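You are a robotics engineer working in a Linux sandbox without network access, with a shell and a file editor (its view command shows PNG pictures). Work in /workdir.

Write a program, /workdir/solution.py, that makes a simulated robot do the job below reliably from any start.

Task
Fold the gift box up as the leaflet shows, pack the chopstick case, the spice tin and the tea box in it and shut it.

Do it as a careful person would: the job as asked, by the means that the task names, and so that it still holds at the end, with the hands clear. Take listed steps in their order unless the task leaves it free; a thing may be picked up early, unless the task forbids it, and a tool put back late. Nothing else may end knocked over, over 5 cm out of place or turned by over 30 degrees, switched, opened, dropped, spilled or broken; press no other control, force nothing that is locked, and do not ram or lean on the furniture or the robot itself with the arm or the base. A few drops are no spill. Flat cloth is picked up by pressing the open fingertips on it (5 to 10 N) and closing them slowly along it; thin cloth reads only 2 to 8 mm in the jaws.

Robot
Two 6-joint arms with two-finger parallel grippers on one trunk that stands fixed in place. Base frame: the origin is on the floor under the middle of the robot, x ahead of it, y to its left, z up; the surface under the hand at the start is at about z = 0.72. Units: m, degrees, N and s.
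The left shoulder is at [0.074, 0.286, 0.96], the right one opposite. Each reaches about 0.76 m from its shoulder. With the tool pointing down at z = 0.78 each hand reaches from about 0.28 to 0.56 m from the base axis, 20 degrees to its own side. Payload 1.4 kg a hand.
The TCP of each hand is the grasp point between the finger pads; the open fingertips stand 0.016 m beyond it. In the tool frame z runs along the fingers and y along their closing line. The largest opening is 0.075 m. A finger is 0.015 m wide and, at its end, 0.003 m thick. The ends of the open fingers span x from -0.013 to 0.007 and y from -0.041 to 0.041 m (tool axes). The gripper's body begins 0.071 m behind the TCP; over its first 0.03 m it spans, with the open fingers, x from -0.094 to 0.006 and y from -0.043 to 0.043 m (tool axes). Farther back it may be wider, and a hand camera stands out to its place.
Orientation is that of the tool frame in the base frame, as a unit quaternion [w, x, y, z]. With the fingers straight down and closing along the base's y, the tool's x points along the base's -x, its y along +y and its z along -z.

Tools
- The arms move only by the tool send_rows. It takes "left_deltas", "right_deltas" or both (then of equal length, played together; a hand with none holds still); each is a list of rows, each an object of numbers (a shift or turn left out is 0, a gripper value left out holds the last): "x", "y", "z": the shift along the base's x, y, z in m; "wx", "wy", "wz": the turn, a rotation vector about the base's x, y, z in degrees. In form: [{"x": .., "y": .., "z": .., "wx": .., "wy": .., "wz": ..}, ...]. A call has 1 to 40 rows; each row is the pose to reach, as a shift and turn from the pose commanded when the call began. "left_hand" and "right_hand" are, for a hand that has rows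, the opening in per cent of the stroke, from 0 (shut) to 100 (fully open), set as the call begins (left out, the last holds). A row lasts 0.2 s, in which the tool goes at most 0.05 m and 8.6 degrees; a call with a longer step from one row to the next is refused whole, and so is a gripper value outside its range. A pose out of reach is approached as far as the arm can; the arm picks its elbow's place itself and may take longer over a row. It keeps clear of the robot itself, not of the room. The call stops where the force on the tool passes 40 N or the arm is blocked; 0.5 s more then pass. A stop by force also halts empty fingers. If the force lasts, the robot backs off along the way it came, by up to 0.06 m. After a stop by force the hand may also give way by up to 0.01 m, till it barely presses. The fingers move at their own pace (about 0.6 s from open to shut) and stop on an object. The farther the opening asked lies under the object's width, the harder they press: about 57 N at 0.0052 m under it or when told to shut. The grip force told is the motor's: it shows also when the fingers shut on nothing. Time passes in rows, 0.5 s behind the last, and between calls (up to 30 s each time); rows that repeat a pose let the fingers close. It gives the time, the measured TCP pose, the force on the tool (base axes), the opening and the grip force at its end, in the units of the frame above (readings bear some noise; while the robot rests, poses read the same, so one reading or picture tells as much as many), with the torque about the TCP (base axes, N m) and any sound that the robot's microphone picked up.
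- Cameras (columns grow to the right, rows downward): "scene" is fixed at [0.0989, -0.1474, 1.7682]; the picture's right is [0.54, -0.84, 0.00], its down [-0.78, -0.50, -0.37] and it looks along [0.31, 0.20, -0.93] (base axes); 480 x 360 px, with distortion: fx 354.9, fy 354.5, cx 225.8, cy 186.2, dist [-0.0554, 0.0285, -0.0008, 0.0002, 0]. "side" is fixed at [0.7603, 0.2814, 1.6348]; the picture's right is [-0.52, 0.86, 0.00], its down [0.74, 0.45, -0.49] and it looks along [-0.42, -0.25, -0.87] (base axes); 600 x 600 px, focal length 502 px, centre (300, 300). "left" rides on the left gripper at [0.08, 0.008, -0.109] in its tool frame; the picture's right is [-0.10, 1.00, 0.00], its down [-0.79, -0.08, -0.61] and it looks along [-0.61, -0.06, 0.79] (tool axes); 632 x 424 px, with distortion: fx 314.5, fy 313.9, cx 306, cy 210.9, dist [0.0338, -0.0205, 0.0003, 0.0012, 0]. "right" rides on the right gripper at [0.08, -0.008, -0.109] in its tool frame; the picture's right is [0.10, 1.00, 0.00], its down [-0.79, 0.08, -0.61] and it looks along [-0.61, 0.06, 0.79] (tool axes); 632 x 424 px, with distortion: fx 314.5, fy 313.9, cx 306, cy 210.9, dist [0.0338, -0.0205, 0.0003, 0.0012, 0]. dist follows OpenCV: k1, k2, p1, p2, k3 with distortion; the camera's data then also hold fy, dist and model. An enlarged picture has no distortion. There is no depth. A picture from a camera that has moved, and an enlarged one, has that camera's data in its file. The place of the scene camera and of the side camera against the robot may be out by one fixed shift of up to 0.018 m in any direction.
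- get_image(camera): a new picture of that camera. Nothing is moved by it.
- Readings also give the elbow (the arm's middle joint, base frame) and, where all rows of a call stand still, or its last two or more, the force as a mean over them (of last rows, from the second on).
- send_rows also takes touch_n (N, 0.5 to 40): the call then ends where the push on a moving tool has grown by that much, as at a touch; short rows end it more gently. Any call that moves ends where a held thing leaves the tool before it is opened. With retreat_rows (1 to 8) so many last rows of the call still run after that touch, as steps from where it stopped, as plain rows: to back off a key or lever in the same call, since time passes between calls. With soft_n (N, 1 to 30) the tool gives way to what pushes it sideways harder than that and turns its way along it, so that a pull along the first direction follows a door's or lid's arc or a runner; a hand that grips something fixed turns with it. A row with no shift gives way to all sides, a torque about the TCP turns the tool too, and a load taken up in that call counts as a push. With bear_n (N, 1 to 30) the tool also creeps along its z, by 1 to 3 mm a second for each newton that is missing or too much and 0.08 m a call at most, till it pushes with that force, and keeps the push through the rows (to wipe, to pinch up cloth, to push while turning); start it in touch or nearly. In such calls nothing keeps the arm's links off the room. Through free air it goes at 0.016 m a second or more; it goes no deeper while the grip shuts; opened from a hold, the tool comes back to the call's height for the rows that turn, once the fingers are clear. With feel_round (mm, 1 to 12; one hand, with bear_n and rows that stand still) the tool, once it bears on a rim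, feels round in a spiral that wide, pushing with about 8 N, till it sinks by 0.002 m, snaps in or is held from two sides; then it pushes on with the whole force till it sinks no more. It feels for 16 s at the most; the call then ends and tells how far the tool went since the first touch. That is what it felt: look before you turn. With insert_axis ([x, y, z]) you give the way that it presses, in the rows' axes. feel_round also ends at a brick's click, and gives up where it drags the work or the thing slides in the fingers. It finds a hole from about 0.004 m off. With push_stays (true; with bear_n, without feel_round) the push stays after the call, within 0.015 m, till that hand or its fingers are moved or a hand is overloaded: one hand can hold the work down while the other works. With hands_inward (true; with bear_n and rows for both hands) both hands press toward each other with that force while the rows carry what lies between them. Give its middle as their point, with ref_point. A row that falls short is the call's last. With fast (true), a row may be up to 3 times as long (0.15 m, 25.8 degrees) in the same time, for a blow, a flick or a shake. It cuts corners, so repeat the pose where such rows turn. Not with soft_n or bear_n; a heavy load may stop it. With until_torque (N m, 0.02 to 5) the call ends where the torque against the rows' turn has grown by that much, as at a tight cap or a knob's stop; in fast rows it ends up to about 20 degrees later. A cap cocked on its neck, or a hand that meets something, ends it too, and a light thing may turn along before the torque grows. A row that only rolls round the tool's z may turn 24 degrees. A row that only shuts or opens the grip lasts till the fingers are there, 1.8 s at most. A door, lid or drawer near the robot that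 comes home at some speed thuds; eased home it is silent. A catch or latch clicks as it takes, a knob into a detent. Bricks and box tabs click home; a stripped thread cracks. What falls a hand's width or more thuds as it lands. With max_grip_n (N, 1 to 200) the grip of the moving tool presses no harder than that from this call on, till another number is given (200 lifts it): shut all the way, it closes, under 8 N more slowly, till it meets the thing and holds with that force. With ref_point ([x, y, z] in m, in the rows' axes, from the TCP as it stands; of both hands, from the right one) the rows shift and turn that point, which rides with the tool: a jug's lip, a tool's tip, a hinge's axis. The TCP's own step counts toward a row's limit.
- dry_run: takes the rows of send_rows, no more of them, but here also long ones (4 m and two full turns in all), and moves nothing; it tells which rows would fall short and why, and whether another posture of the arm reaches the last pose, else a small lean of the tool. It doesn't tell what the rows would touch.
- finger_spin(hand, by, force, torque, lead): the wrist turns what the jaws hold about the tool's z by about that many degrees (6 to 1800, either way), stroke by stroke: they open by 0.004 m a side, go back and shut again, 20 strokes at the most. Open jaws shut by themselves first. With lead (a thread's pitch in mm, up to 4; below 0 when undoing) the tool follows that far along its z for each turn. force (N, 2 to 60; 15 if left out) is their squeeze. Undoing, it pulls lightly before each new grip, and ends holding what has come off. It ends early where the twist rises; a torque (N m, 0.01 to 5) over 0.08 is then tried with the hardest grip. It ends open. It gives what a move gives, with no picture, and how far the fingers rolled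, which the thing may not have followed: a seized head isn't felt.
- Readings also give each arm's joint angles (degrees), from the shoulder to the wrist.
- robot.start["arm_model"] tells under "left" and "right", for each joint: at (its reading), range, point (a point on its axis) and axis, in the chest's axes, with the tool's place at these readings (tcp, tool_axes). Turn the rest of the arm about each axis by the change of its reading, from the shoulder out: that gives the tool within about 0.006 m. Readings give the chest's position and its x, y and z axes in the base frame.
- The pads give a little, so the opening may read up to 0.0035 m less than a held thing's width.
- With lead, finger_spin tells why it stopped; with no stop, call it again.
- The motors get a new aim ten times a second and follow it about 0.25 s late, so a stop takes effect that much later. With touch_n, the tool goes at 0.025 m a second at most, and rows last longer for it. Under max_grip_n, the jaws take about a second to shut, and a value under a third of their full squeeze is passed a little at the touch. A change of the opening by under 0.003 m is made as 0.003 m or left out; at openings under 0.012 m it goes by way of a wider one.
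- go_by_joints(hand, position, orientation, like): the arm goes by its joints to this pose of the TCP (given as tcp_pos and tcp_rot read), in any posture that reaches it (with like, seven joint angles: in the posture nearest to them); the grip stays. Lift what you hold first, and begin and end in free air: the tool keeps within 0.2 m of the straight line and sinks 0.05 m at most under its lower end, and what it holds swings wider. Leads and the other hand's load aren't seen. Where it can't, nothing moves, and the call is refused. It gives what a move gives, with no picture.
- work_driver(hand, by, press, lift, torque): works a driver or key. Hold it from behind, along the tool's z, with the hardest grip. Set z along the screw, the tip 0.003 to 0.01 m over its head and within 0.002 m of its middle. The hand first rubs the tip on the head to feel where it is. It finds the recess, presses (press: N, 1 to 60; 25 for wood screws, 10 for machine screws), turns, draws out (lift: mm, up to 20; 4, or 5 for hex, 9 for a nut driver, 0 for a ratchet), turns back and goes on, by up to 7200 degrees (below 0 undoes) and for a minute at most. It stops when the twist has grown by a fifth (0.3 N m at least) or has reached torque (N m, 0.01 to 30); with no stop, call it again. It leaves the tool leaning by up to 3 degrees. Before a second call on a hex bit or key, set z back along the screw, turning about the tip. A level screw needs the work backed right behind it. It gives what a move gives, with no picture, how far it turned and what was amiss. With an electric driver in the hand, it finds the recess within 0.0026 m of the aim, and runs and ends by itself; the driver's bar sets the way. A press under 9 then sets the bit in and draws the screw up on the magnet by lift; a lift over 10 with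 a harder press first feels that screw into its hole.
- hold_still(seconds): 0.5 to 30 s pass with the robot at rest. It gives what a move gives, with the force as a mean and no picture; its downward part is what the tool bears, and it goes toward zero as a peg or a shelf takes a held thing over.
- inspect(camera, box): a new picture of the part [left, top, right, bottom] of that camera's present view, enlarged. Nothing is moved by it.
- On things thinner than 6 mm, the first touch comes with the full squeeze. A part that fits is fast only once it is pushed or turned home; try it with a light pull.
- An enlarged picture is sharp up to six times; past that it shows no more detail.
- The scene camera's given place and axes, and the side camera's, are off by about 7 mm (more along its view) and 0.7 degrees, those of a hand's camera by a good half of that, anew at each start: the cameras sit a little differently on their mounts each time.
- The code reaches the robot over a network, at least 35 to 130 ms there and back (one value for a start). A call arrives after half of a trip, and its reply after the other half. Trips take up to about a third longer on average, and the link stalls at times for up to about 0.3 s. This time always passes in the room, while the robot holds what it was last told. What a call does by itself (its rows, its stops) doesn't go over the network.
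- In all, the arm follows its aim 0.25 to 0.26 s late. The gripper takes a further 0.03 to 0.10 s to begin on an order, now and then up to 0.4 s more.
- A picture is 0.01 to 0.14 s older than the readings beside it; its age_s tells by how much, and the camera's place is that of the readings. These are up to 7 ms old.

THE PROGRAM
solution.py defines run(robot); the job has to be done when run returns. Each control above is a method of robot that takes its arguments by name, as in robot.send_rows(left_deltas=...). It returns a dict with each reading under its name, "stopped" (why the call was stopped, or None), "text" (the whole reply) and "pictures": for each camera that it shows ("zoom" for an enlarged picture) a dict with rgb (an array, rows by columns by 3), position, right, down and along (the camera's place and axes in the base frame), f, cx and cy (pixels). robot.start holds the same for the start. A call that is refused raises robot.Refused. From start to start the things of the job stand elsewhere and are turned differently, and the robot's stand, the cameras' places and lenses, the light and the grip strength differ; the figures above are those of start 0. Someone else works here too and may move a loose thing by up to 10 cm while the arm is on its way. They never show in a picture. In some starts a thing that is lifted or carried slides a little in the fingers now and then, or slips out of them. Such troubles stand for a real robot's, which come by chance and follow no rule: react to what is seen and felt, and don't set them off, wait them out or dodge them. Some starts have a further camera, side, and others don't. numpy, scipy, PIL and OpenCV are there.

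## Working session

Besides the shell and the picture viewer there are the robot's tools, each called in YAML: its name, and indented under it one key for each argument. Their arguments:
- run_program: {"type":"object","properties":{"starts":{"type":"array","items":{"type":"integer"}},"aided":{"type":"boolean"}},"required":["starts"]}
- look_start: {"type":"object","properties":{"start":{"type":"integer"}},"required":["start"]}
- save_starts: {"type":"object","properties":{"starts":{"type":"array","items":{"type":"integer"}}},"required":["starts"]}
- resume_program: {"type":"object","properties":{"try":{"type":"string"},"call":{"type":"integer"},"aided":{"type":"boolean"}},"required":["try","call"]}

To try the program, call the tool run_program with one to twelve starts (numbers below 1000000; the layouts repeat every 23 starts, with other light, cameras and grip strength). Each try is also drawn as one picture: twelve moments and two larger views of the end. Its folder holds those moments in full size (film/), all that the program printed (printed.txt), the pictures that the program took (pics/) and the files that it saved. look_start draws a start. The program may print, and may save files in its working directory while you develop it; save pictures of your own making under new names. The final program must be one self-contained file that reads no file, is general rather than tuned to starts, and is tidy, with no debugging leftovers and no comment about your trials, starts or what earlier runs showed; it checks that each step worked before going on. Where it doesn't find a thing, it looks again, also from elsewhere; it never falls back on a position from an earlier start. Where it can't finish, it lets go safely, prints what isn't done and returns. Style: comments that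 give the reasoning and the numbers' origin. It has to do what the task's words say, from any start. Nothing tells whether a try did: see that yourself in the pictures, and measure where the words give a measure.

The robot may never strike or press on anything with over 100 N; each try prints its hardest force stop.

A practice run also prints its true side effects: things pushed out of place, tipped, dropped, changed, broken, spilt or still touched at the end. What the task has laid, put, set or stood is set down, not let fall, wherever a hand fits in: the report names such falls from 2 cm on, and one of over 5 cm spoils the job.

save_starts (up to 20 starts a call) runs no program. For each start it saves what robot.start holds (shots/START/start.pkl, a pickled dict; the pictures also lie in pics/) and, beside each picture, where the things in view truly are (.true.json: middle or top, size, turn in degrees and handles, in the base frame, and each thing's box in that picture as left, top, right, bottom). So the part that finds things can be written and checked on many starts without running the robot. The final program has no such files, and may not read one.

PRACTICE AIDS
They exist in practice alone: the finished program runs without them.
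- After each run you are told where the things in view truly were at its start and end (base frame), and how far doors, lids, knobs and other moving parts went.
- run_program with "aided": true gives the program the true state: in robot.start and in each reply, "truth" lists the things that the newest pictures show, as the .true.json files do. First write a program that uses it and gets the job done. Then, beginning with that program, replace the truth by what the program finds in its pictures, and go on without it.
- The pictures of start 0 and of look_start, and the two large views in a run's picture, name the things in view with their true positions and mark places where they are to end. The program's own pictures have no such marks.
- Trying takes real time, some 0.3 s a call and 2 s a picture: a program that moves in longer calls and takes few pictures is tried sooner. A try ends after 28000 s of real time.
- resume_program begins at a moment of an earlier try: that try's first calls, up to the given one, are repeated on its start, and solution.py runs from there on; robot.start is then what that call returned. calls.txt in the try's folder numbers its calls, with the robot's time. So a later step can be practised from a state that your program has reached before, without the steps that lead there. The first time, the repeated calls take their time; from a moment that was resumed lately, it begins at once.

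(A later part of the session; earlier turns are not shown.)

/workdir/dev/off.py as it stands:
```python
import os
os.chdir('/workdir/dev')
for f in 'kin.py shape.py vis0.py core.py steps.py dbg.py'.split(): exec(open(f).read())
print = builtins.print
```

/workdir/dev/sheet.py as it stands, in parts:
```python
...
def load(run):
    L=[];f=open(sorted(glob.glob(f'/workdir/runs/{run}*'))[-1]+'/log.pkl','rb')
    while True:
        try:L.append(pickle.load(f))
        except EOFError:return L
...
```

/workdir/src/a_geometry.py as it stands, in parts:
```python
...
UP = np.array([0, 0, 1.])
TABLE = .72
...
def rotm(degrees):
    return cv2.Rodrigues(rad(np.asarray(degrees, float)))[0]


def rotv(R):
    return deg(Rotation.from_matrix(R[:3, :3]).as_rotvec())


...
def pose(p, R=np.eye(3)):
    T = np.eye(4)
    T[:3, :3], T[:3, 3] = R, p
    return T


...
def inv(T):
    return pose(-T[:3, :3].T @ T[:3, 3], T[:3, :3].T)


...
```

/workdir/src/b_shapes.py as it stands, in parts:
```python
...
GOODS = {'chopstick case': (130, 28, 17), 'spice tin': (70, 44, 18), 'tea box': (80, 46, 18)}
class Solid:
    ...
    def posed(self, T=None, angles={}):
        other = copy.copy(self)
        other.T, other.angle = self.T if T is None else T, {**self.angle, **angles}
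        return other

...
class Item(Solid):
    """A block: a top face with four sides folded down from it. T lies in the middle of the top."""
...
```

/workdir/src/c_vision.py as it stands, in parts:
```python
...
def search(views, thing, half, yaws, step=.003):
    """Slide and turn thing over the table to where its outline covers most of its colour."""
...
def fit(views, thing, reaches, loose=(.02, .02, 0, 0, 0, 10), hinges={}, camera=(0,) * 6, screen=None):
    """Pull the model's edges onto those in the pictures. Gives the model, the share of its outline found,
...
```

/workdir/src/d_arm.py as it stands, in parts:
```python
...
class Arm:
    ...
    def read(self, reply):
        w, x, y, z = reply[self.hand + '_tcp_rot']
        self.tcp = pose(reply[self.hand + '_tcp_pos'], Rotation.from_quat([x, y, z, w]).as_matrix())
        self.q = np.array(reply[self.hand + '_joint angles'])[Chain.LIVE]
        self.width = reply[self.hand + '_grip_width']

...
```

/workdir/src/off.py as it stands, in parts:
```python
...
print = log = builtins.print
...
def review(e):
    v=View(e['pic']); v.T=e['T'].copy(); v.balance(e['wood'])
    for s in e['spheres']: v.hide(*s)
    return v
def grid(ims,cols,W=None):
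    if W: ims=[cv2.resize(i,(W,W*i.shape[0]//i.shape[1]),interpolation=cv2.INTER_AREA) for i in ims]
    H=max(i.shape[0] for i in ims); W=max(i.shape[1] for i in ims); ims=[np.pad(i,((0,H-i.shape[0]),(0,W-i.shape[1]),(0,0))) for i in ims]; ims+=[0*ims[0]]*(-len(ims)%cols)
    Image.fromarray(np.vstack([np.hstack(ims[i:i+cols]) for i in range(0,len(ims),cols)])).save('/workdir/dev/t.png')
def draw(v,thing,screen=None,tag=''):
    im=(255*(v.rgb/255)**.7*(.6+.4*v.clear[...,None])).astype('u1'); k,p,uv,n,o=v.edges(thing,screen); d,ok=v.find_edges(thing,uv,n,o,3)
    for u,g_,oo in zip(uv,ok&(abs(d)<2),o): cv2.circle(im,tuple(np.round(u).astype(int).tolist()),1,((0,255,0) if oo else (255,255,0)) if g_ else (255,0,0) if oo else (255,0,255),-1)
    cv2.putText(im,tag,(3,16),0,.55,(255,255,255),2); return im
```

```bash
cd /workdir && cat src/f_job.py src/dbg.py src/off.py src/x.py src/b src/f src/t1.py; cat dev/sheet.py
```

```text
class Job(Rig):
    def survey(self):
        self.find_blank()
        for a in self.both:
            self.calibrate(a)
        checkpoint(self, 'cal')
import builtins, os, sys, pickle, time
np.set_printoptions(precision=1, suppress=True, linewidth=200)
def log(*a):
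    s = ' '.join('%.2f' % x if isinstance(x, float) else str(x) for x in a)
    with open('out.txt', 'a') as f: builtins.print(' '.join(s.split()).replace('[ ', '['), file=f)
print = log
Rig.calls = 0; Rig.align = None; Rig.true = {}; Rig.clock = 0
def truth(r):
    return {t['name'].replace('gift box ', ''): t for t in r.get('truth') or []}
def short(n):
    return ''.join(w[0] for w in n.split()) if ' ' in n else n
def true_box(T):
    b = T['gift box']; yaw = rad(b['yaw'])
    ref = {'front wall': (0, -.056), 'back wall': (0, .056), 'left outer wall': (-.0907, 0), 'right outer wall': (.0907, 0)}
    P = np.array([(0, 0)] + [ref[n] for n in ref if n in T]); Q = np.array([b['centre'][:2]] + [T[n]['pivot'][:2] for n in ref if n in T])
    p = (P - P.mean(0)) @ [1, 1j]; q = (Q - Q.mean(0)) @ [1, 1j]
    R = rotm([0, 0, deg(np.angle((q * p.conj()).sum() + .004 * np.exp(1j * yaw)))])
    return pose([*(Q - P @ R[:2, :2].T).mean(0), 0.72], R)
def angles(T):
    s = ' '.join('%s=%.0f' % (short(n), t['now']) for n, t in sorted(T.items()) if abs(t.get('now', 0)) > 1.5 and not (abs(t['now'] - 90) < 2.5 and n.split()[-1] in ('ear', 'top', 'wall')))
    b = T.get('gift box')
    return s + (' | box %d %d %d' % (b['centre'][0] * 1e3, b['centre'][1] * 1e3, b['yaw']) + (' tilt %d' % b['tilt'] if b['tilt'] else '') if b else '')
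def wrap(cls, name):
    def deco(f):
        inner = getattr(cls, name); setattr(cls, name, lambda g, *a, **k: f(g, inner, *a, **k))
    return deco
@wrap(Rig, 'call')
def _(g, inner, control, **k):
    r = inner(g, control, **k); g.calls += 1; g.clock = r.get('time_s', g.clock)
    if r.get('pictures'): g.true = truth(r)
    else:
        for a in g.both: a.felt = r.get(a.hand + '_ft_force', (0, 0, 0))
        extra = [l[:150] for l in r['text'].split('\n') if not l.startswith(('time_s', 'left_', 'right_', 'chest', 'left joints allow', 'right joints allow', 'stops so far'))]
        if extra: log('!%d' % g.calls, *extra)
    return r
@wrap(Rig, 'view')
def _(g, inner, camera, r):
    v = inner(g, camera, r); f = sys._getframe(3)
    if camera == 'scene': g.seen = g.true
    e = dict(tag=f.f_code.co_name, cam=camera, n=g.calls, pic=next(iter(r['pictures'].values())), T=v.T, wood=g.wood[camera], spheres=[a.spheres(a.q, a.width) for a in g.both], tips=[a.tip for a in g.both],
             truth=g.true, align=g.align, box=(g.box.T, dict(g.box.angle)), items={n: i.T for n, i in g.items.items()})
    with open('log.pkl', 'ab') as f: pickle.dump(e, f)
    return v
def miss(g, T, truly, period=360):
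    E = inv(g.align @ truly) @ T; return np.r_[E[:2, 3] * 1e3, (rotv(E)[2] + period / 2) % period - period / 2]
@wrap(Rig, 'locate')
def _(g, inner, hinges={}, hands=(), **k):
    try: return inner(g, hinges, hands, **k)
    finally:
        b = g.box; T = g.seen
        if g.align is None and 'gift box' in T: g.align = b.T @ inv(true_box(T))
        log('#%d locate' % g.calls, b.points, b.share, 'err', miss(g, b.T, true_box(T)) if 'gift box' in T else np.r_[b.T[:2, 3] * 1e3, rotv(b.T)[2]].round(), *['%s %.0f/%.0f' % (short(n), b.angle[n], T.get(n, {}).get('now', np.nan)) for n in hinges])
def say(g, tag, size=.42, cam='scene', at=(0, .03, .04)):
    s = ''; B = g.box.T
    for a in g.both:
        if gap(a.wanted, a.park)[0] > .02: s += ' %s %s e%s' % (a.hand[0].upper(), (apply(inv(B), a.tip[:3, 3]) * 1e3).round().astype(int), (B[:3, :3].T @ (a.tip - a.wanted)[:3, 3] * 1e3).round().astype(int)) + (' w%.0f' % (a.width * 1e3)) * (a.width > .001)
    if size and (SHOW is True or sys._getframe(1).f_code.co_name in SHOW):
        v = g.scene if cam == 'scene' or g.side_view is None else g.side_view; p = apply(B, at); u = v.project(p); h = v.f[0] * size / norm(p - v.T[:3, 3]) / 2 * v.size / v.size[1]
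        r = g.call('inspect', camera='scene' if v is g.scene else 'side', box=np.r_[np.maximum(u - h, 0), np.minimum(u + h, v.size)].astype(int).tolist()); s += ' | ' + angles(g.true)
        with open('log.pkl', 'ab') as f: pickle.dump(dict(tag=tag, n=g.calls, pic=r['pictures']['zoom']), f)
    log('#%d' % g.calls, tag, s)
SHOW = ()
def pack(o):
    if isinstance(o, Solid): return ('Solid', o.name, o.T, o.angle)
    if isinstance(o, (Arm, Chain, View)): return ('obj', type(o).__name__, pack(o.__dict__))
    return {k: pack(v) for k, v in o.items() if k not in ('robot', 'both')} if isinstance(o, dict) else o
def unpack(o):
    if isinstance(o, tuple) and o and isinstance(o[0], str):
        if o[0] == 'Solid':
            s = (Item(o[1]) if o[1] in GOODS else Solid(o[1], PANELS, 1.6, 0.)).posed(*o[2:]); s.points = 0; s.share = 0.; return s
        if o[0] == 'obj':
            c = globals()[o[1]]; x = c.__new__(c); x.__dict__.update(unpack(o[2])); return x
    return {k: unpack(v) for k, v in o.items()} if isinstance(o, dict) else o
def checkpoint(g, name):
    pickle.dump(pack(g.__dict__), open('cp_%s.pkl' % name, 'wb')); log('CHECKPOINT', name, g.calls, 't=%.0f' % g.clock, time.strftime('%H:%M:%S'))
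def restore(robot, path):
    g = Job.__new__(Job); g.__dict__.update(unpack(pickle.load(open('/workdir/runs/' + path, 'rb')))); g.robot = robot; g.both = tuple(g.arm.values()); return g
def fresh(robot):
    g = Job(robot); p = robot.start['pictures'].get('side'); g.side_view = p and View(p); return g
def guarded(f):
    def run(robot):
        try: f(robot)
        except Exception:
            import traceback; log([(f.name, f.lineno) for f in traceback.extract_tb(sys.exc_info()[2])][1:], repr(sys.exc_info()[1]))
    return run
import glob
for f in sorted(glob.glob('/workdir/src/[a-g]_*.py'))+['/workdir/src/dbg.py']: exec(open(f).read())
print = log = builtins.print
sys.path.insert(0,'/workdir/dev'); from sheet import load
from PIL import Image
def review(e):
    v=View(e['pic']); v.T=e['T'].copy(); v.balance(e['wood'])
    for s in e['spheres']: v.hide(*s)
    return v
def grid(ims,cols,W=None):
    if W: ims=[cv2.resize(i,(W,W*i.shape[0]//i.shape[1]),interpolation=cv2.INTER_AREA) for i in ims]
    H=max(i.shape[0] for i in ims); W=max(i.shape[1] for i in ims); ims=[np.pad(i,((0,H-i.shape[0]),(0,W-i.shape[1]),(0,0))) for i in ims]; ims+=[0*ims[0]]*(-len(ims)%cols)
    Image.fromarray(np.vstack([np.hstack(ims[i:i+cols]) for i in range(0,len(ims),cols)])).save('/workdir/dev/t.png')
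def draw(v,thing,screen=None,tag=''):
    im=(255*(v.rgb/255)**.7*(.6+.4*v.clear[...,None])).astype('u1'); k,p,uv,n,o=v.edges(thing,screen); d,ok=v.find_edges(thing,uv,n,o,3)
    for u,g_,oo in zip(uv,ok&(abs(d)<2),o): cv2.circle(im,tuple(np.round(u).astype(int).tolist()),1,((0,255,0) if oo else (255,255,0)) if g_ else (255,0,0) if oo else (255,0,255),-1)
    cv2.putText(im,tag,(3,16),0,.55,(255,255,255),2); return im
@guarded
def run(robot):
    g = fresh(robot); log(time.strftime('%H:%M:%S')); g.survey(); log(np.array(g.bounds)*100)
    g.move({a: turn(a.chain.point[0], UP, -30 * a.s) @ raised(a.park, .03) for a in g.both}, jaws={a: .075 for a in g.both})
    g.look('scene'); T = g.true
    for n in GOODS:
        if n not in T: continue
        it = g.items[n] = g.items[n].posed(g.align @ pose((*T[n]['centre'][:2], TABLE + .018), rotm(T[n]['yaw'] * UP))); g.zoom(it, .05)
    for n, it in g.items.items():
        if it.T is None: continue
        a = g.arm[-1 if it.T[1, 3] > 0 else 1]; o = a.outward(it.T[:3, 3])
        g.reach(a, pose(it.T[:3, 3], axes(unit(o) * max(0, norm(o) - .4) * 4 - UP, -o + .2 * vec(0, -a.s))) @ pose(-.07 * UP)); g.look(a.hand); say(g, n)
#!/bin/bash
cd /workdir/src; cat [a-g]_*.py dbg.py ${1:-x.py} > ../solution.py; python3 -m py_compile ../solution.py; rm -f ../dev/t.png
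#!/usr/bin/env python3
# dry run of the built solution.py on a kinematic stand-in with blank pictures: catches typos and unreachable poses
import os,sys; os.chdir('/tmp')
if os.path.exists('out.txt'): os.remove('out.txt')
exec(open('/workdir/solution.py').read())
class Fake:
    class Refused(Exception): pass
    start = pickle.load(open('/workdir/shots/%s/start.pkl' % (sys.argv[1:] or [4])[0], 'rb'))
    def send_rows(s, **k): return dict(stopped=None, text='left_ heard: click, click')
    def get_image(s, camera, box=None): return dict(text='', pictures={'zoom': s.start['pictures'][camera]})
    inspect = get_image
@wrap(Rig, 'play')
def _(g, inner, rows, o):
    inner(g, rows, o)
    for a in rows:
        a.q = a.goal.copy()
        if a.hand + '_hand' in o: a.width = o[a.hand + '_hand'] * .00075
def fit(views, thing, *a, _fit=fit, **k):
    T = [v.T for v in views]; n = len(_fit(views, thing, *a, **k).information)
    for v, t in zip(views, T): v.T = t
    t = thing.posed(); t.points = 200; t.share = .9; t.information = np.eye(n) * 1e8; return t
def search(views, thing, half, *a, _s=search, **k):
    r = _s(views, thing, half, *a, **k); return r if half[0] > .2 else (thing, .8)
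if os.path.exists('/workdir/src/fake.py'): exec(open('/workdir/src/fake.py').read())
t0 = time.time(); run(Fake())
builtins.print(*open('out.txt').read().splitlines()[-3:], 'cpu %.0f' % (time.time() - t0), sep='\n')
for f in 'a_geometry b_shapes c_vision'.split(): exec(open(f'/workdir/src/{f}.py').read())
import pickle,json,time
np.set_printoptions(precision=1,suppress=True,linewidth=200)
for i in range(25):
    s=pickle.load(open(f'/workdir/shots/{i}/start.pkl','rb')); v=View(s['pictures']['scene']); v.balance(v.wood())
    T={t['name']:t for t in json.load(open(f'/workdir/shots/{i}/pics/000_scene.true.json'))['things']}
    t0=time.time(); box=Solid('gift box',PANELS,1.6,0.).posed(pose((.45,0,TABLE)))
    box,sc=search([v],box,(.25,.3),range(0,360,5),.005); t1=time.time(); b=fit([v],box,(8,5,3,3),camera=(.012,)*3+(.7,)*3)
    t=T['gift box']; print(i,'%.2f'%sc,b.points,'%.2f'%b.share,(b.T[:2,3]-t['centre'][:2])*1e3,'%.1f'%((rotv(b.T)[2]-t['yaw']+180)%360-180),np.array(table_bounds(v))*100,end=' ')
    for n in GOODS:
        it=Item(n); it,sc=search([v],it.posed(pose((.5,0,TABLE+it.height))),(.3,.55),range(0,180,10)); print('| %.2f %.0f'%(sc,norm(it.T[:2,3]-T[n]['centre'][:2])*1e3),end=' ')
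    print('%.1fs'%(time.time()-t0))
import sys,pickle,glob,numpy as np,cv2
from PIL import Image
# sheet.py run [cols width] [filter: call numbers a-b, or tags]
def load(run):
    L=[];f=open(sorted(glob.glob(f'/workdir/runs/{run}*'))[-1]+'/log.pkl','rb')
    while True:
        try:L.append(pickle.load(f))
        except EOFError:return L
if __name__=='__main__':
    L=load(sys.argv[1]);cols=int(sys.argv[2]);W=int(sys.argv[3]);F=sys.argv[4:]
    def ok(l):
        for f in F:
            if f.replace('-','').isdigit():
                a=f.split('-')
                if int(a[0])<=l['n']<=int(a[-1]):return True
            elif l['tag'].startswith(f):return True
        return not F
    ims=[];L=[l for l in L if ok(l)];H=int(W*max(l['pic']['rgb'].shape[0]/l['pic']['rgb'].shape[1] for l in L))
    for l in L:
        im=l['pic']['rgb'];im=cv2.resize(im,(W,int(W*im.shape[0]/im.shape[1])),interpolation=cv2.INTER_AREA);im=(255*(im/255)**.7).astype('u1')
        o=np.zeros((H,W,3),'u1');o[:len(im)]=im[:H];cv2.putText(o,'%d %s'%(l['n'],l['tag']),(3,16),0,.55,(255,255,0),2);ims.append(o)
    ims+=[0*ims[0]]*(-len(ims)%cols)
    Image.fromarray(np.vstack([np.hstack(ims[i:i+cols]) for i in range(0,len(ims),cols)])).save('/workdir/dev/t.png')
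```

```bash
cd /workdir && cat dev/steps.py
```

```text
class Job(Rig):
    def cloud(self):
        return Box(self.B, self.angle).cloud()
    def at(self, p, lean, cam, pad=(0, 0, 0)):
        lean = vec(*lean); t = np.linalg.norm(lean)
        z = -UP if t == 0 else lean / t * np.sin(rad(t)) - UP * np.cos(rad(t))
        return self.B @ pose(vec(*p) / 1e3, axes(z, vec(*cam))) @ pose(-vec(*pad) / 1e3)
    def push(self, f):
        return self.B[:3, :3] @ vec(*f)

    def presser(self, a, p):
        out = unit(vec(*(p - a.chain.point[0])[:2]))
        return pose(p, axes(.3 * (out - [0, a.s, 0]) - UP, [0, a.s, 0]))
    def drag(self, goal):
        inside = cv2.pointPolygonTest; outline = OUTLINE.astype('f4')
        spots = np.array([(x, y, .002) for x in np.arange(-.2, .201, .02) for y in np.arange(-.1, .27, .02) if inside(outline, (x, y), True) > .014])
        mid = vec(0, .045)
        for attempt in range(6):
            self.locate()
            d, an = gap(self.B, goal)
            if d < .015 and an < 4: return
            c0, c1 = apply(self.B, mid), apply(goal, mid); an = deg(rotv(goal[:3, :3] @ self.B[:3, :3].T)[2])
            for share in (1, .75, .5, .35, .2):
                moves = [pose((c1 - c0) * t) @ turn(c0, UP, an * share * t) for t in np.linspace(0, 1, 7)]
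                track = np.array([apply(M @ self.B, spots) for M in moves]); pick = {}
                for a in self.both:
                    y = track[..., 1] * a.s; x = track[..., 0]
                    room = np.minimum.reduce([y - .06, x - max(.25, self.edge + .03), .5 - np.hypot(x - .06, y - .3)]).min(0)
                    pick[a] = room.argmax() if room.max() > 0 else None
                if None not in pick.values(): break
            else: raise RuntimeError('no drag')
            print('drag', an, share, [spots[i] * 1e3 for i in pick.values()])
            paths = {}
            for a, i in pick.items():
                p = track[:, i]; way = np.gradient(p, axis=0); way /= np.linalg.norm(way, axis=1)[:, None] + 3e-4
                T = [self.presser(a, q) for q in p]
                paths[a] = [T[0], (T[0], -8 * UP)] + [(t, 8 * (.45 * w - UP)) for t, w in zip(T, way)] + [(T[-1], -8 * UP), T[-1], pose(.04 * UP) @ T[-1]]
            self.move({a: pose(.03 * UP) @ p[0] for a, p in paths.items()}, grip=dict.fromkeys(paths, 0))
            self.move(paths, v=.08)

    def where(self, a):
        return apply(inv(self.B), a.tip[:3, 3]) * 1e3
    def raise_edge(self, lifter, holder, hinge, out, length, hold, cam, width=0, force=8):
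        hinge, out, cam = vec(*hinge), vec(*out), vec(*cam)
        finger = lambda r, z: self.at(hinge + (r + 3) * out + z * UP, 10 * out - 6 * cam, cam - .1 * out, (4, 0))
        held = lambda d, z: pose(self.push(d * out + z * UP) / 1e3) @ self.at(*hold)
        F = lambda r, z: self.push(r * out + z * UP)
        for attempt in range(5):
            self.reach(holder, held(0, 15), width); self.reach(lifter, finger(length + 5, 20), 0); self.locate()
            foot = finger(length + 5, 0)
            self.move({holder: [held(0, 2), (held(0, 2), F(0, -7))], lifter: [foot, (foot, F(0, -8))]}, v=.03)
            self.move({holder: (held(8, 2), F(7, -9))}, v=.015)
            self.move({holder: (held(5, 2), F(force - 1, -10 - force)), lifter: (foot, F(-force, -8))})
            foot = self.where(lifter)
            arc = [(finger(length * np.cos(a) + 4, length * np.sin(a) + 1), F(-force * np.cos(a), 2 - force * np.sin(a))) for a in rad(np.arange(0, 56, 11))]
            self.move({lifter: arc}, v=.03)
            short = length - np.linalg.norm(self.where(lifter) - foot + length * out); say(self, 'lifted %.0f' % short)
            self.move({holder: (held(5, 2), F(0, -10)), lifter: [lifter.wanted, finger(length + 15, length)]}, v=.06)
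            if short < 7: return
        raise RuntimeError('edge')

    def swing(self, hinge, out, cam, r, angle, lean=45):
        a = rad(angle); out = vec(*out)
        p = vec(*hinge) + (r * np.cos(a) + 4 * np.sin(a)) * out + (r * np.sin(a) - 4 * np.cos(a)) * UP
        return self.at(p, -out * lean, cam, (-2, 0))

    def edges(self):
        s = np.sign(self.B[1, 1]); lid, front = self.both[::int(s)]; cam = (-s, 0)
        self.raise_edge(lid, front, (0, 227.6), (0, 1), 55.2, ((0, 143), (0, 40), cam), cam)
        self.move({front: [front.wanted, pose(.04 * UP) @ front.wanted]})
        self.raise_edge(front, lid, (28 * s, -56), (0, -1), 61.6, ((28 * s, 29), (0, -40), cam), cam); self.locate()
        checkpoint(self, 'edges')
    def walls(self):
        s = np.sign(self.B[1, 1]); lid, front = self.both[::int(s)]; cam = (-s, 0)
        wall = lambda r, a: self.swing((20 * s, -56), (0, -1), cam, r, a, np.interp(a, [95, 130], [45, 38]))
        back = lambda r, a: self.swing((20 * s, 56), (0, 1), cam, r, a, np.interp(a, [95, 130], [45, 35]))
        self.move({front: self.at((20 * s, -140, 40), (0, 45), cam)})
        self.move({front: [wall(80, 8), wall(52, 12)] + [wall(50, a) for a in range(25, 146, 20)] + [(wall(50, 145), -7 * UP)]}, v=.08)
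        self.move({lid: [lid.wanted, pose(.07 * UP) @ lid.wanted, self.at((20 * s, 310, 50), (0, -45), cam)]}); say(self, 'front')
        self.move({lid: [back(250, 2.6), back(208, 3), back(208, 10), back(208, 25)]}, v=.08); say(self, 'under')
        self.move({lid: [back(*m) for m in ((208, 38), (206, 50), (195, 64), (170, 78), (120, 88), (52, 92), (52, 110))]}, v=.12); say(self, 'up')
        self.move({lid: [back(52, 128), back(52, 145), (back(52, 145), -7 * UP)]}, v=.05, rest=30); say(self, 'over')
        self.move({lid: [back(52, a) for a in (145, 130, 115, 100, 85)] + [self.at((0, 180, 60), (0, -45), cam)]}, v=.08); say(self, 'free')
        self.move({front: [wall(50, a) for a in (145, 130, 115, 100, 85)] + [self.at((0, -110, 70), (0, 40), cam)]}, v=.08); say(self, 'free'); self.locate()
        checkpoint(self, 'walls')

    def shift(self, goal):
        for attempt in range(4):
            d, an = gap(self.B, goal)
            if d < .012 and an < 4: return
            options = []
            for a in self.both:
                for side in (-1, 1):
                    G = inv(self.B) @ self.at((25 * side, -56, 42), (0, 0), (side, 0)); track = []; q = None
                    for t in np.linspace(0, 1, 11):
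                        B = blend(self.B, goal, t); T = B @ G
                        if a.room(T) < 8 or apply(inv(B), a.chain.point[0])[1] > 0 or apply(T, (.11, 0, 0))[0] < .17: break
                        track.append(T)
                    options.append((len(track), -abs(a.solve(track[0])[0] - a.q).max() if track else 0, a, track, G))
            n, _, a, track, G = max(options, key=lambda o: o[:2]); print('shift', a.hand, n)
            other = self.both[a is self.left]
            self.reach(other, park(other)); self.reach(a, pose(.045 * UP) @ track[0], .045)
            self.move({a: track[0]}, v=.08)
            self.move({a: track[0]}, grip={a: 0}, rest=6, max_grip_n=12); say(self, 'grip')
            self.move({a: track}, v=.1, w=30)
            self.move({a: track[-1]}, grip={a: .03}, rest=3)
            self.move({a: pose(.05 * UP) @ track[-1]}); self.B = track[-1] @ inv(G); say(self, 'shifted'); self.locate()

    def hold_base(self, a, x, width=.056):
        s = -a.s; spot = lambda z: self.at((x, 0, z), (-35 * s, 0), (s, 0), (4, 0))
        self.reach(a, spot(75), width); self.move({a: spot(12)})
        self.move({a: [spot(2), (spot(2), -20 * UP)]}, v=.03)
    def rise(self, a, z):
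        T = a.wanted; T[2, 3] = TABLE + z / 1e3
        return [a.wanted, T]
    def ear(self, s, w):
        a = self.both[s > 0]
        def spot(angle, r=38, z=None):
            c, n = np.cos(rad(angle)), np.sin(rad(angle)); t = np.interp(angle, [40, 160], [0, 1])
            way = vec(-s * np.cos(.35 * t), w * np.sin(.35 * t))
            p = (s * (88.4 + r * c + 4 * n), w * (59 - r * n + 5 * c)) if angle > 0 else (s * (88.4 + r), w * (64 - angle))
            T = self.at(p + (z or 34 - 20 * t,), (57 - 9 * t) * way, -way)
            return turn(T[:3, 3], self.B[:3, 0], 10 * (w > 0) or -8 * t) @ T
        self.reach(a, spot(-35, 75), 0)
        self.move({a: [spot(d) for d in (-35, *range(0, 161, 20))]}, v=.08, rest=15); say(self, 'ear')
        self.move({a: [spot(135, z=14), spot(110, z=16), spot(85, z=22), spot(30, 90)]}, v=.08); say(self, 'free')
    def ears(self, s):
        a, holder = self.both[::-s]
        self.hold_base(holder, -32 * s); self.locate()
        for w in (1, -1): self.ear(s, w)
        self.move({holder: self.rise(holder, 75)}); self.reach(holder, self.at((-170 * s, 80, 40), (50 * s, 0), (-s, 0)))

    def jaw(self, p, pitch, lean=0):
        T = self.at(p, (lean, 0), (0, -1))
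        return turn(T[:3, 3], T[:3, 1], -pitch) @ T
    def clamp(self, s, ears):
        a, holder = self.both[::-s]
        spot = lambda z: self.jaw((-88.4 * s, 10, z), 36)
        self.reach(holder, spot(78), .04); self.move({holder: spot(14)}, v=.1)
        if ears:
            self.move({holder: [spot(5), (spot(3), -10 * UP)]}, grip={holder: .025}, v=.03)
            prod = lambda x, y, z: self.at((x * s, y, z), (-55 * s, 0), (s, 0))
            self.reach(a, prod(66, -95, 40), 0); self.move({a: [prod(66, -60, 40), prod(66, -85, 40)]}, v=.05)
            self.reach(a, prod(116, 145, 100)); self.move({a: prod(116, 88, 100)}, v=.06); say(self, 'prod')
            self.move({holder: spot(7)})
        self.move({holder: spot(7)}, grip={holder: 0}, rest=5, max_grip_n=45); say(self, 'clamp')
        if ears: self.move({a: [prod(116, 105, 100), prod(160, 105, 100)]})
    def side(self, s, first):
        a, holder = self.both[::-s]
        def jaw(x, z, lean, width=0):
            return self.jaw((x * s, -3, z), 34, -lean * s) @ pose((0, -s * width / 2e3, 0))
        def up(r, angle):
            c, n = np.cos(rad(angle)), np.sin(rad(angle))
            return jaw(90.7 + r * c + 4 * n, r * n - 4 * c, 45)
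        def over(angle, width, lean):
            c, n = np.cos(rad(angle)), np.sin(rad(angle)); r = np.interp(angle, [60, 180], [26, 42]); force = 90 / r
            return jaw(89 - r * n + 3 * c, 63 + r * c + 2 * n, lean, width), self.push((-s * force * max(c, 0), 0, -force * n))
        if first: self.clamp(s, first)
        else: self.move({holder: holder.wanted}, grip={holder: 0}, max_grip_n=45)
        self.locate(); self.reach(a, up(155, 8), 0)
        level = holder.wanted, -12 * UP
        self.move({holder: (turn(apply(self.B, (-.091 * s, 0, 0)), self.B[:3, 1], -8 * s) @ level[0], -4 * UP)}, w=10)
        self.move({a: up(113, 8)}, v=.06)
        self.move({holder: level, a: up(113, 12)}, w=10)
        self.move({a: [up(113, 20), up(113, 30)]}, v=.06); say(self, 'under')
        self.move({a: [up(113, 45), up(108, 60), up(94, 75), up(88, 85), up(88, 93)]}, v=.08); say(self, 'up')
        self.move({a: [over(25, 0, 45), over(45, 0, 35)]}, v=.05); say(self, 'over')
        self.move({a: [over(55, 0, 20), over(65, 0, 5)]}, v=.05); say(self, 'over')
        for w in (14, 28, 42): self.move({a: over(65, w, 5)}, grip={a: w / 1e3}, rest=0)
        say(self, 'open')
        self.move({a: [over(80, 42, 8), over(98, 42, 10), over(115, 42, 10)]}, v=.05); say(self, 'over')
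        self.move({a: over(135, 36, 0)}, grip={a: .036}, v=.08); say(self, 'in')
        self.seat(s)
    def seat(self, s):
        a, holder = self.both[::-s]
        jaw = lambda x, y, z, pitch, lean=0: self.jaw((x * s, y, z), pitch, -lean * s)
        self.move({a: jaw(70, 10, 14, 38, -4)}, grip={a: .044}, v=.05); say(self, 'in %.1f' % (a.width * 1e3))
        self.move({a: jaw(78, 10, 10, 38, -6)}, grip={a: .027}, v=.03); say(self, 'in %.1f' % (a.width * 1e3))
        self.move({a: jaw(89, 10, 12, 38, -6)}, grip={a: 0}, rest=6, max_grip_n=30, v=.03); say(self, 'shut %.1f' % (a.width * 1e3))
        self.let_go(holder); self.reach(holder, park(holder)); say(self, 'alone')
        self.pry(s)
    def pry(self, s):
        a = self.both[s > 0]; T = self.jaw((88.4 * s, 12, 8), 38); self.heard.clear(); axis = -s * self.B[:3, 1]
        for d in (9, 12, 15, 18):
            self.move({a: (turn(apply(self.B, (.085 * s, 0, .035)), axis, d) @ T, -15 * UP, 1.4 * axis)}, w=15, max_grip_n=25); say(self, 'pry %.1f %.0f' % (a.width * 1e3, deg(a.tip[:3, 2] @ self.B[:3, 0])))
            if self.heard.count('click') > 1: break
        self.move({a: [(T, -15 * UP), T]}, w=15); say(self, 'back')
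    def let_go(self, a):
        self.move({a: a.wanted}); self.move({a: a.wanted}, grip={a: .03}, rest=2); self.move({a: self.rise(a, 80)})

    def frame(self, panel, **angles):
        return Box(self.B, {**self.angle, **{k.replace('_', ' '): v for k, v in angles.items()}}).frames()[panel]
    def tuck_grip(self, s):
        return pose(vec(58 * s, 264, .8) / 1e3, axes((-s, -1, 0), (0, 1, 0)))
    def hold_tuck(self, a):
        s = -a.s; G = self.tuck_grip(s); T = self.frame('tuck flap') @ G
        self.reach(a, T @ pose(-.05 * UP), .05); self.move({a: T}, v=.08)
        self.move({a: T}, grip={a: 0}, rest=5, max_grip_n=20); self.move({a: (T, -8 * UP)}); say(self, 'tuck held', at=(0, .05, .12))
        return G
    def back_off(self, a, width):
        self.move({a: a.wanted}); self.move({a: a.wanted}, grip={a: width}, rest=2); self.move({a: a.wanted @ pose(-.05 * UP)}, v=.1)
    def wing(self, s, fold=165):
        a = self.both[s > 0]; L = self.frame('lid')
        def spot(angle, width, d=35, force=0):
            c, n = np.cos(rad(angle)), np.sin(rad(angle))
            T = L @ pose(vec(s * (82.6 + d * c + 2 * n), 178, d * n - 2 * c - width / 2) / 1e3, axes((-.94 * s, -.34, 0), (0, -1, 0)))
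            return T, force * L[:3, :3] @ (-s * n, 0, max(c, 0))
        at = (0, .05, .12)
        self.reach(a, spot(-20, 42, 70)[0], .042)
        self.move({a: [spot(-25, 42, 42), spot(0, 42, 38)] + [spot(d, 42, force=2) for d in (25, 50)]}, v=.06); say(self, 'wing', at=at)
        self.move({a: [spot(d, 42, force=2) for d in (75, 95, 115)]}, v=.06); say(self, 'wing', at=at)
        for d in (132, 148, fold):
            w = 35 * np.sin(rad(d)) + 2; self.move({a: spot(d, w, force=2)}, grip={a: w / 1e3}, v=.08, rest=10 * (d == fold)); say(self, 'pinch', at=at)
        self.move({a: spot(140, 28)}, grip={a: .028}, v=.1, rest=0)
        self.move({a: [spot(115, 45), spot(90, 45), spot(50, 45, 50)]}, grip={a: .045}, v=.08); say(self, 'free', at=at)
    def shut(self):
        L, R = self.both; at = (0, .05, .12)
        self.hold_tuck(L); self.wing(1); self.back_off(L, .04); self.locate()
        G = self.hold_tuck(R); self.wing(-1); checkpoint(self, 'wings')
        self.tuck()
    def ridge(self, a, panel, r, lid, tuck, pitch, pad):
        s = -a.s; T = self.at((0, 0), (-25 * s, 0), (s, 0)); R = rotm(rad(pitch) * self.B[:3, 0]) @ T[:3, :3]
        p = apply(self.frame(panel, lid=lid, tuck_flap=tuck), vec(0, 227.6 + r) / 1e3)
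        return pose(p, R) @ pose(-vec(pad[0], -s * pad[1], pad[2]) / 1e3)
    def tuck_path(self, a):
        l0, t0 = self.angle['lid'], self.angle['tuck flap']
        edge = lambda lid, tuck, f: (self.ridge(a, 'tuck flap', 55, lid, tuck, 52, (-5, -28 - 6.5, -17)), -f * UP)
        face = lambda lid, tuck, pitch, w, f: (self.ridge(a, 'tuck flap', 35, lid, tuck, pitch, (2, -w / 2 - 1, 0)), -f * UP)
        top = lambda lid, pitch, w, f: (self.ridge(a, 'lid', -35, lid, 0, pitch, (2, w / 2, 0)), -f * UP)
        return dict(
            edge=[edge(l0, t0, 0), edge(l0 + 2, t0 + 5, 1), edge(l0 + 4, 40, 2), edge(l0 + 6, 52, 2.5), edge(l0 + 7, 62, 2.5)],
            face=[face(l0 + 8, 75, 42, 56, 2), face(l0 + 10, 90, 28, 56, 1.5)],
            fold=[face(l0 + 13, 102, 14, 56, 1.5), face(10, 112, 0, 56, 1.5)],
            lean=[face(20, 112, 0, 56, 1.5)],
            pinch1=[face(25, 112, 0, 48, 1.5)],
            pinch2=[face(30, 114, 0, 40, 1.5)],
            carry=[face(d, 114, d - 33, 40, 1) for d in (35, 45, 54)],
            enter=[face(d, 114, d - 33, 40, 1) for d in (60, 67)],
            roll=[top(70, 20, 40, 2), top(74, 0, 40, 2)],
            press=[top(80, 0, 48, 3), top(86, 0, 48, 4), top(92, 0, 48, 6)])
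    def tuck(self, a):
        P = self.tuck_path(a); at = (0, .0, .1)
        self.reach(a, pose(.02 * UP) @ P['edge'][0][0], .056)
        for name, path in P.items():
            w = dict(pinch1=.048, pinch2=.04, press=.048).get(name)
            self.move({a: path}, v=.04, w=20, grip={a: w} if w else {}, max_grip_n=200); say(self, name, at=at, cam='side', size=.34)
        self.move({a: path[-1]}, rest=30); say(self, 'held', at=at)
        self.move({a: self.rise(a, 120)}, v=.05); say(self, 'free', at=at)
        self.move({a: a.wanted}, rest=38); say(self, 'later', at=at)
```

```bash
cd /workdir && cat > src/t2.py <<'EOF'
exec(open('/workdir/src/off.py').read())
ims=[]
for st in (0,4,8,9,14,16,17,21):
    L=load('068_start%d'%st); E=L[-7:]
    k=[i for i,e in enumerate(L) if e.get('cam')=='scene' and e['pic']['rgb'].shape[:2]==(360,480) and 'dist' in e['pic']][-1]
    E=L[k:]; T=E[0]['truth']; al=E[0]['align']; names=[n for n in GOODS if n in T]; m=len(names)
    print(st, len(E), [e['cam'] for e in E], E[1]['pic']['rgb'].shape)
    for i,n in enumerate(names):
        t=T[n]; true=al@pose((*t['centre'][:2],TABLE+.018),rotm(t['yaw']*UP))
        def err(it):
            D=inv(true)@it.T; return np.r_[D[:2,3]*1e3,(rotv(D)[2]+90)%180-90]
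        it=Item(n); v=review(E[0]); a,sc=search([v],it.posed(pose((.5,0,TABLE+it.height))),(.32,.6),range(0,180,10))
        s='  %-14s %s full %.2f %s'%(n,(true[:2,3]*1e3).round(),sc,err(a).round())
        for e in (E[1+i],E[1+m+i] if 1+m+i<len(E) else None):
            if e is None: continue
            v=review(e); b,sc=search([v],it.posed(pose((*true[:2,3],TABLE+it.height))),(.04,.04),range(0,180,6),.002); b=fit([v],b,(12,8,4,3))
            s+=' | %.2f %d %.2f %s'%(sc,b.points,b.share,err(b))
            if st in (9,16,21): ims.append(cv2.resize(draw(v,b,tag='%d'%st),(316,212),interpolation=cv2.INTER_AREA))
        print(s)
print(t)
grid(ims,6)
EOF
python3 src/t2.py
```

```text
0 7 ['scene', 'scene', 'scene', 'scene', 'left', 'right', 'right'] (358, 480, 3)
  chopstick case [248. 312.] full 0.65 [-3.  1. -2.] | 0.61 73 0.84 [-2.5  1.  -0.1] | 0.53 77 0.90 [-1.1  0.2  0.4]
  spice tin      [ 326. -262.] full 0.02 [-1.  3.  8.] | 0.37 54 0.84 [0.4 0.9 0.2] | 0.32 49 0.77 [-0.7  0.3  0.2]
  tea box        [ 419. -402.] full 0.83 [-1.  3. -1.] | 0.72 36 0.50 [ 0.5 -0.7  0.5] | 0.55 48 0.65 [1.3 1.3 1.6]
4 7 ['scene', 'scene', 'scene', 'scene', 'left', 'right', 'right'] (358, 480, 3)
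  chopstick case [421. 337.] full 0.75 [-1.  1. -0.] | 0.59 50 0.58 [ 0.8 -0.9 -0.7] | 0.39 47 0.75 [42.4 -1.  -0.6]
  spice tin      [ 281. -253.] full 0.03 [0. 1. 1.] | 0.36 25 0.64 [-3.1  1.1 -0.4] | 0.51 43 0.62 [-0.5  1.  -0.4]
  tea box        [ 464. -228.] full 0.78 [ 0. -0.  3.] | 0.72 47 0.64 [-0.9  0.5 -2.2] | 0.67 57 0.86 [-0.7 -0.3 -0.2]
8 7 ['scene', 'scene', 'scene', 'scene', 'left', 'right', 'right'] (358, 480, 3)
  chopstick case [546. 500.] full 0.73 [ 2. -4. -3.] | 0.59 57 0.64 [-0.2 -1.4  0.5] | 0.19 51 0.59 [ 1.2 -2.3  2.3]
  spice tin      [ 408. -236.] full 0.46 [ 2.  1. -6.] | 0.33 32 0.49 [ 3.1 -1.5 -0.2] | 0.06 27 0.42 [ 1.3  0.3 -0.7]
  tea box        [ 667. -160.] full 0.90 [ 1.  1. -4.] | 0.76 50 0.70 [ 2.4  1.9 -0.1] | 0.72 34 0.49 [ 0.6  0.1 -0.2]
9 7 ['scene', 'scene', 'scene', 'scene', 'left', 'right', 'right'] (358, 480, 3)
  chopstick case [346. 409.] full 0.68 [-1. -4.  2.] | 0.53 52 0.60 [ 0.9  1.1 -0.2] | 0.26 80 0.92 [ 0.8 -0.6 -0.3]
  spice tin      [ 354. -324.] full 0.27 [-3.  3.  0.] | 0.32 53 0.95 [-1.8 -0.9  0.1] | 0.09 35 0.55 [ 0.8 -1.7 -0.8]
  tea box        [ 460. -302.] full 0.80 [5. 1. 0.] | 0.79 52 0.74 [1.  1.2 0.3] | 0.67 54 0.77 [ 0.5  1.3 -0.3]
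14 7 ['scene', 'scene', 'scene', 'scene', 'left', 'right', 'right'] (358, 480, 3)
  chopstick case [573. 424.] full 0.65 [-1. -4. -3.] | 0.55 63 0.73 [ 1.9 -0.3  1.6] | 0.40 79 0.92 [ 1.7 -0.6  0.6]
  spice tin      [ 563. -235.] full 0.23 [ 0. -4.  8.] | 0.39 60 0.94 [-0.2 -1.9 -0.1] | 0.27 45 0.70 [ 0.4 -1.  -1.2]
  tea box        [ 666. -308.] full 0.90 [ 1.  5. -2.] | 0.80 46 0.66 [0.7 1.6 0. ] | 0.70 33 0.46 [0.6 1.7 0.2]
16 7 ['scene', 'scene', 'scene', 'scene', 'left', 'right', 'right'] (358, 480, 3)
  chopstick case [452. 329.] full 0.85 [-2. -2. -0.] | 0.56 78 0.89 [-1.3 -1.6 -0. ] | 0.54 62 0.77 [-4.7 -0.9 -0.4]
  spice tin      [ 427. -399.] full 0.82 [1. 0. 3.] | 0.63 49 0.75 [0.6 2.  0.2] | 0.66 60 0.88 [ 1.7 -0.7  0.5]
  tea box        [ 519. -333.] full 0.95 [-0. -1.  7.] | 0.81 46 0.66 [0.4 0.5 1.5] | 0.85 47 0.67 [-0.4  1.4  1. ]
17 7 ['scene', 'scene', 'scene', 'scene', 'left', 'right', 'right'] (358, 480, 3)
  chopstick case [418. 253.] full 0.78 [-3. -2. -5.] | 0.62 75 0.84 [-1.  -0.5  0.1] | 0.25 58 0.67 [0.1 1.  0.1]
  spice tin      [ 305. -368.] full 0.18 [-0.  1.  7.] | 0.24 25 0.39 [ 2.6 -1.7 -0. ] | 0.54 64 0.94 [-1.7 -0.1  0.5]
  tea box        [ 478. -265.] full 0.95 [ 4. -2. -5.] | 0.81 47 0.64 [ 0.6 -0.4  0.7] | 0.83 60 0.97 [-0.2 -1.3  0.1]
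21 7 ['scene', 'scene', 'scene', 'scene', 'left', 'right', 'right'] (358, 480, 3)
  chopstick case [502. 280.] full 0.63 [ 4. -2. -6.] | 0.62 74 0.84 [ 2.3 -1.1  0.1] | -0.01 75 0.87 [ 1.8  1.4 -0. ]
  spice tin      [ 685. -351.] full 0.16 [-3. -6. -1.] | 0.25 47 0.71 [-2.8 -1.   1.5] | 0.64 41 0.63 [-2.   0.1 -2.3]
  tea box        [ 455. -273.] full 0.76 [ 2. -3.  8.] | 0.79 54 0.90 [ 1.6 -2.1  0.5] | 0.53 56 0.80 [ 1.6 -2.5  0. ]
{'name': 'tea box', 'centre': [0.465, -0.262, 0.729], 'size': [0.08, 0.046, 0.018], 'yaw': 93.0, 'tilt': 0, 'foot_top_z': [0.72, 0.738]}
```

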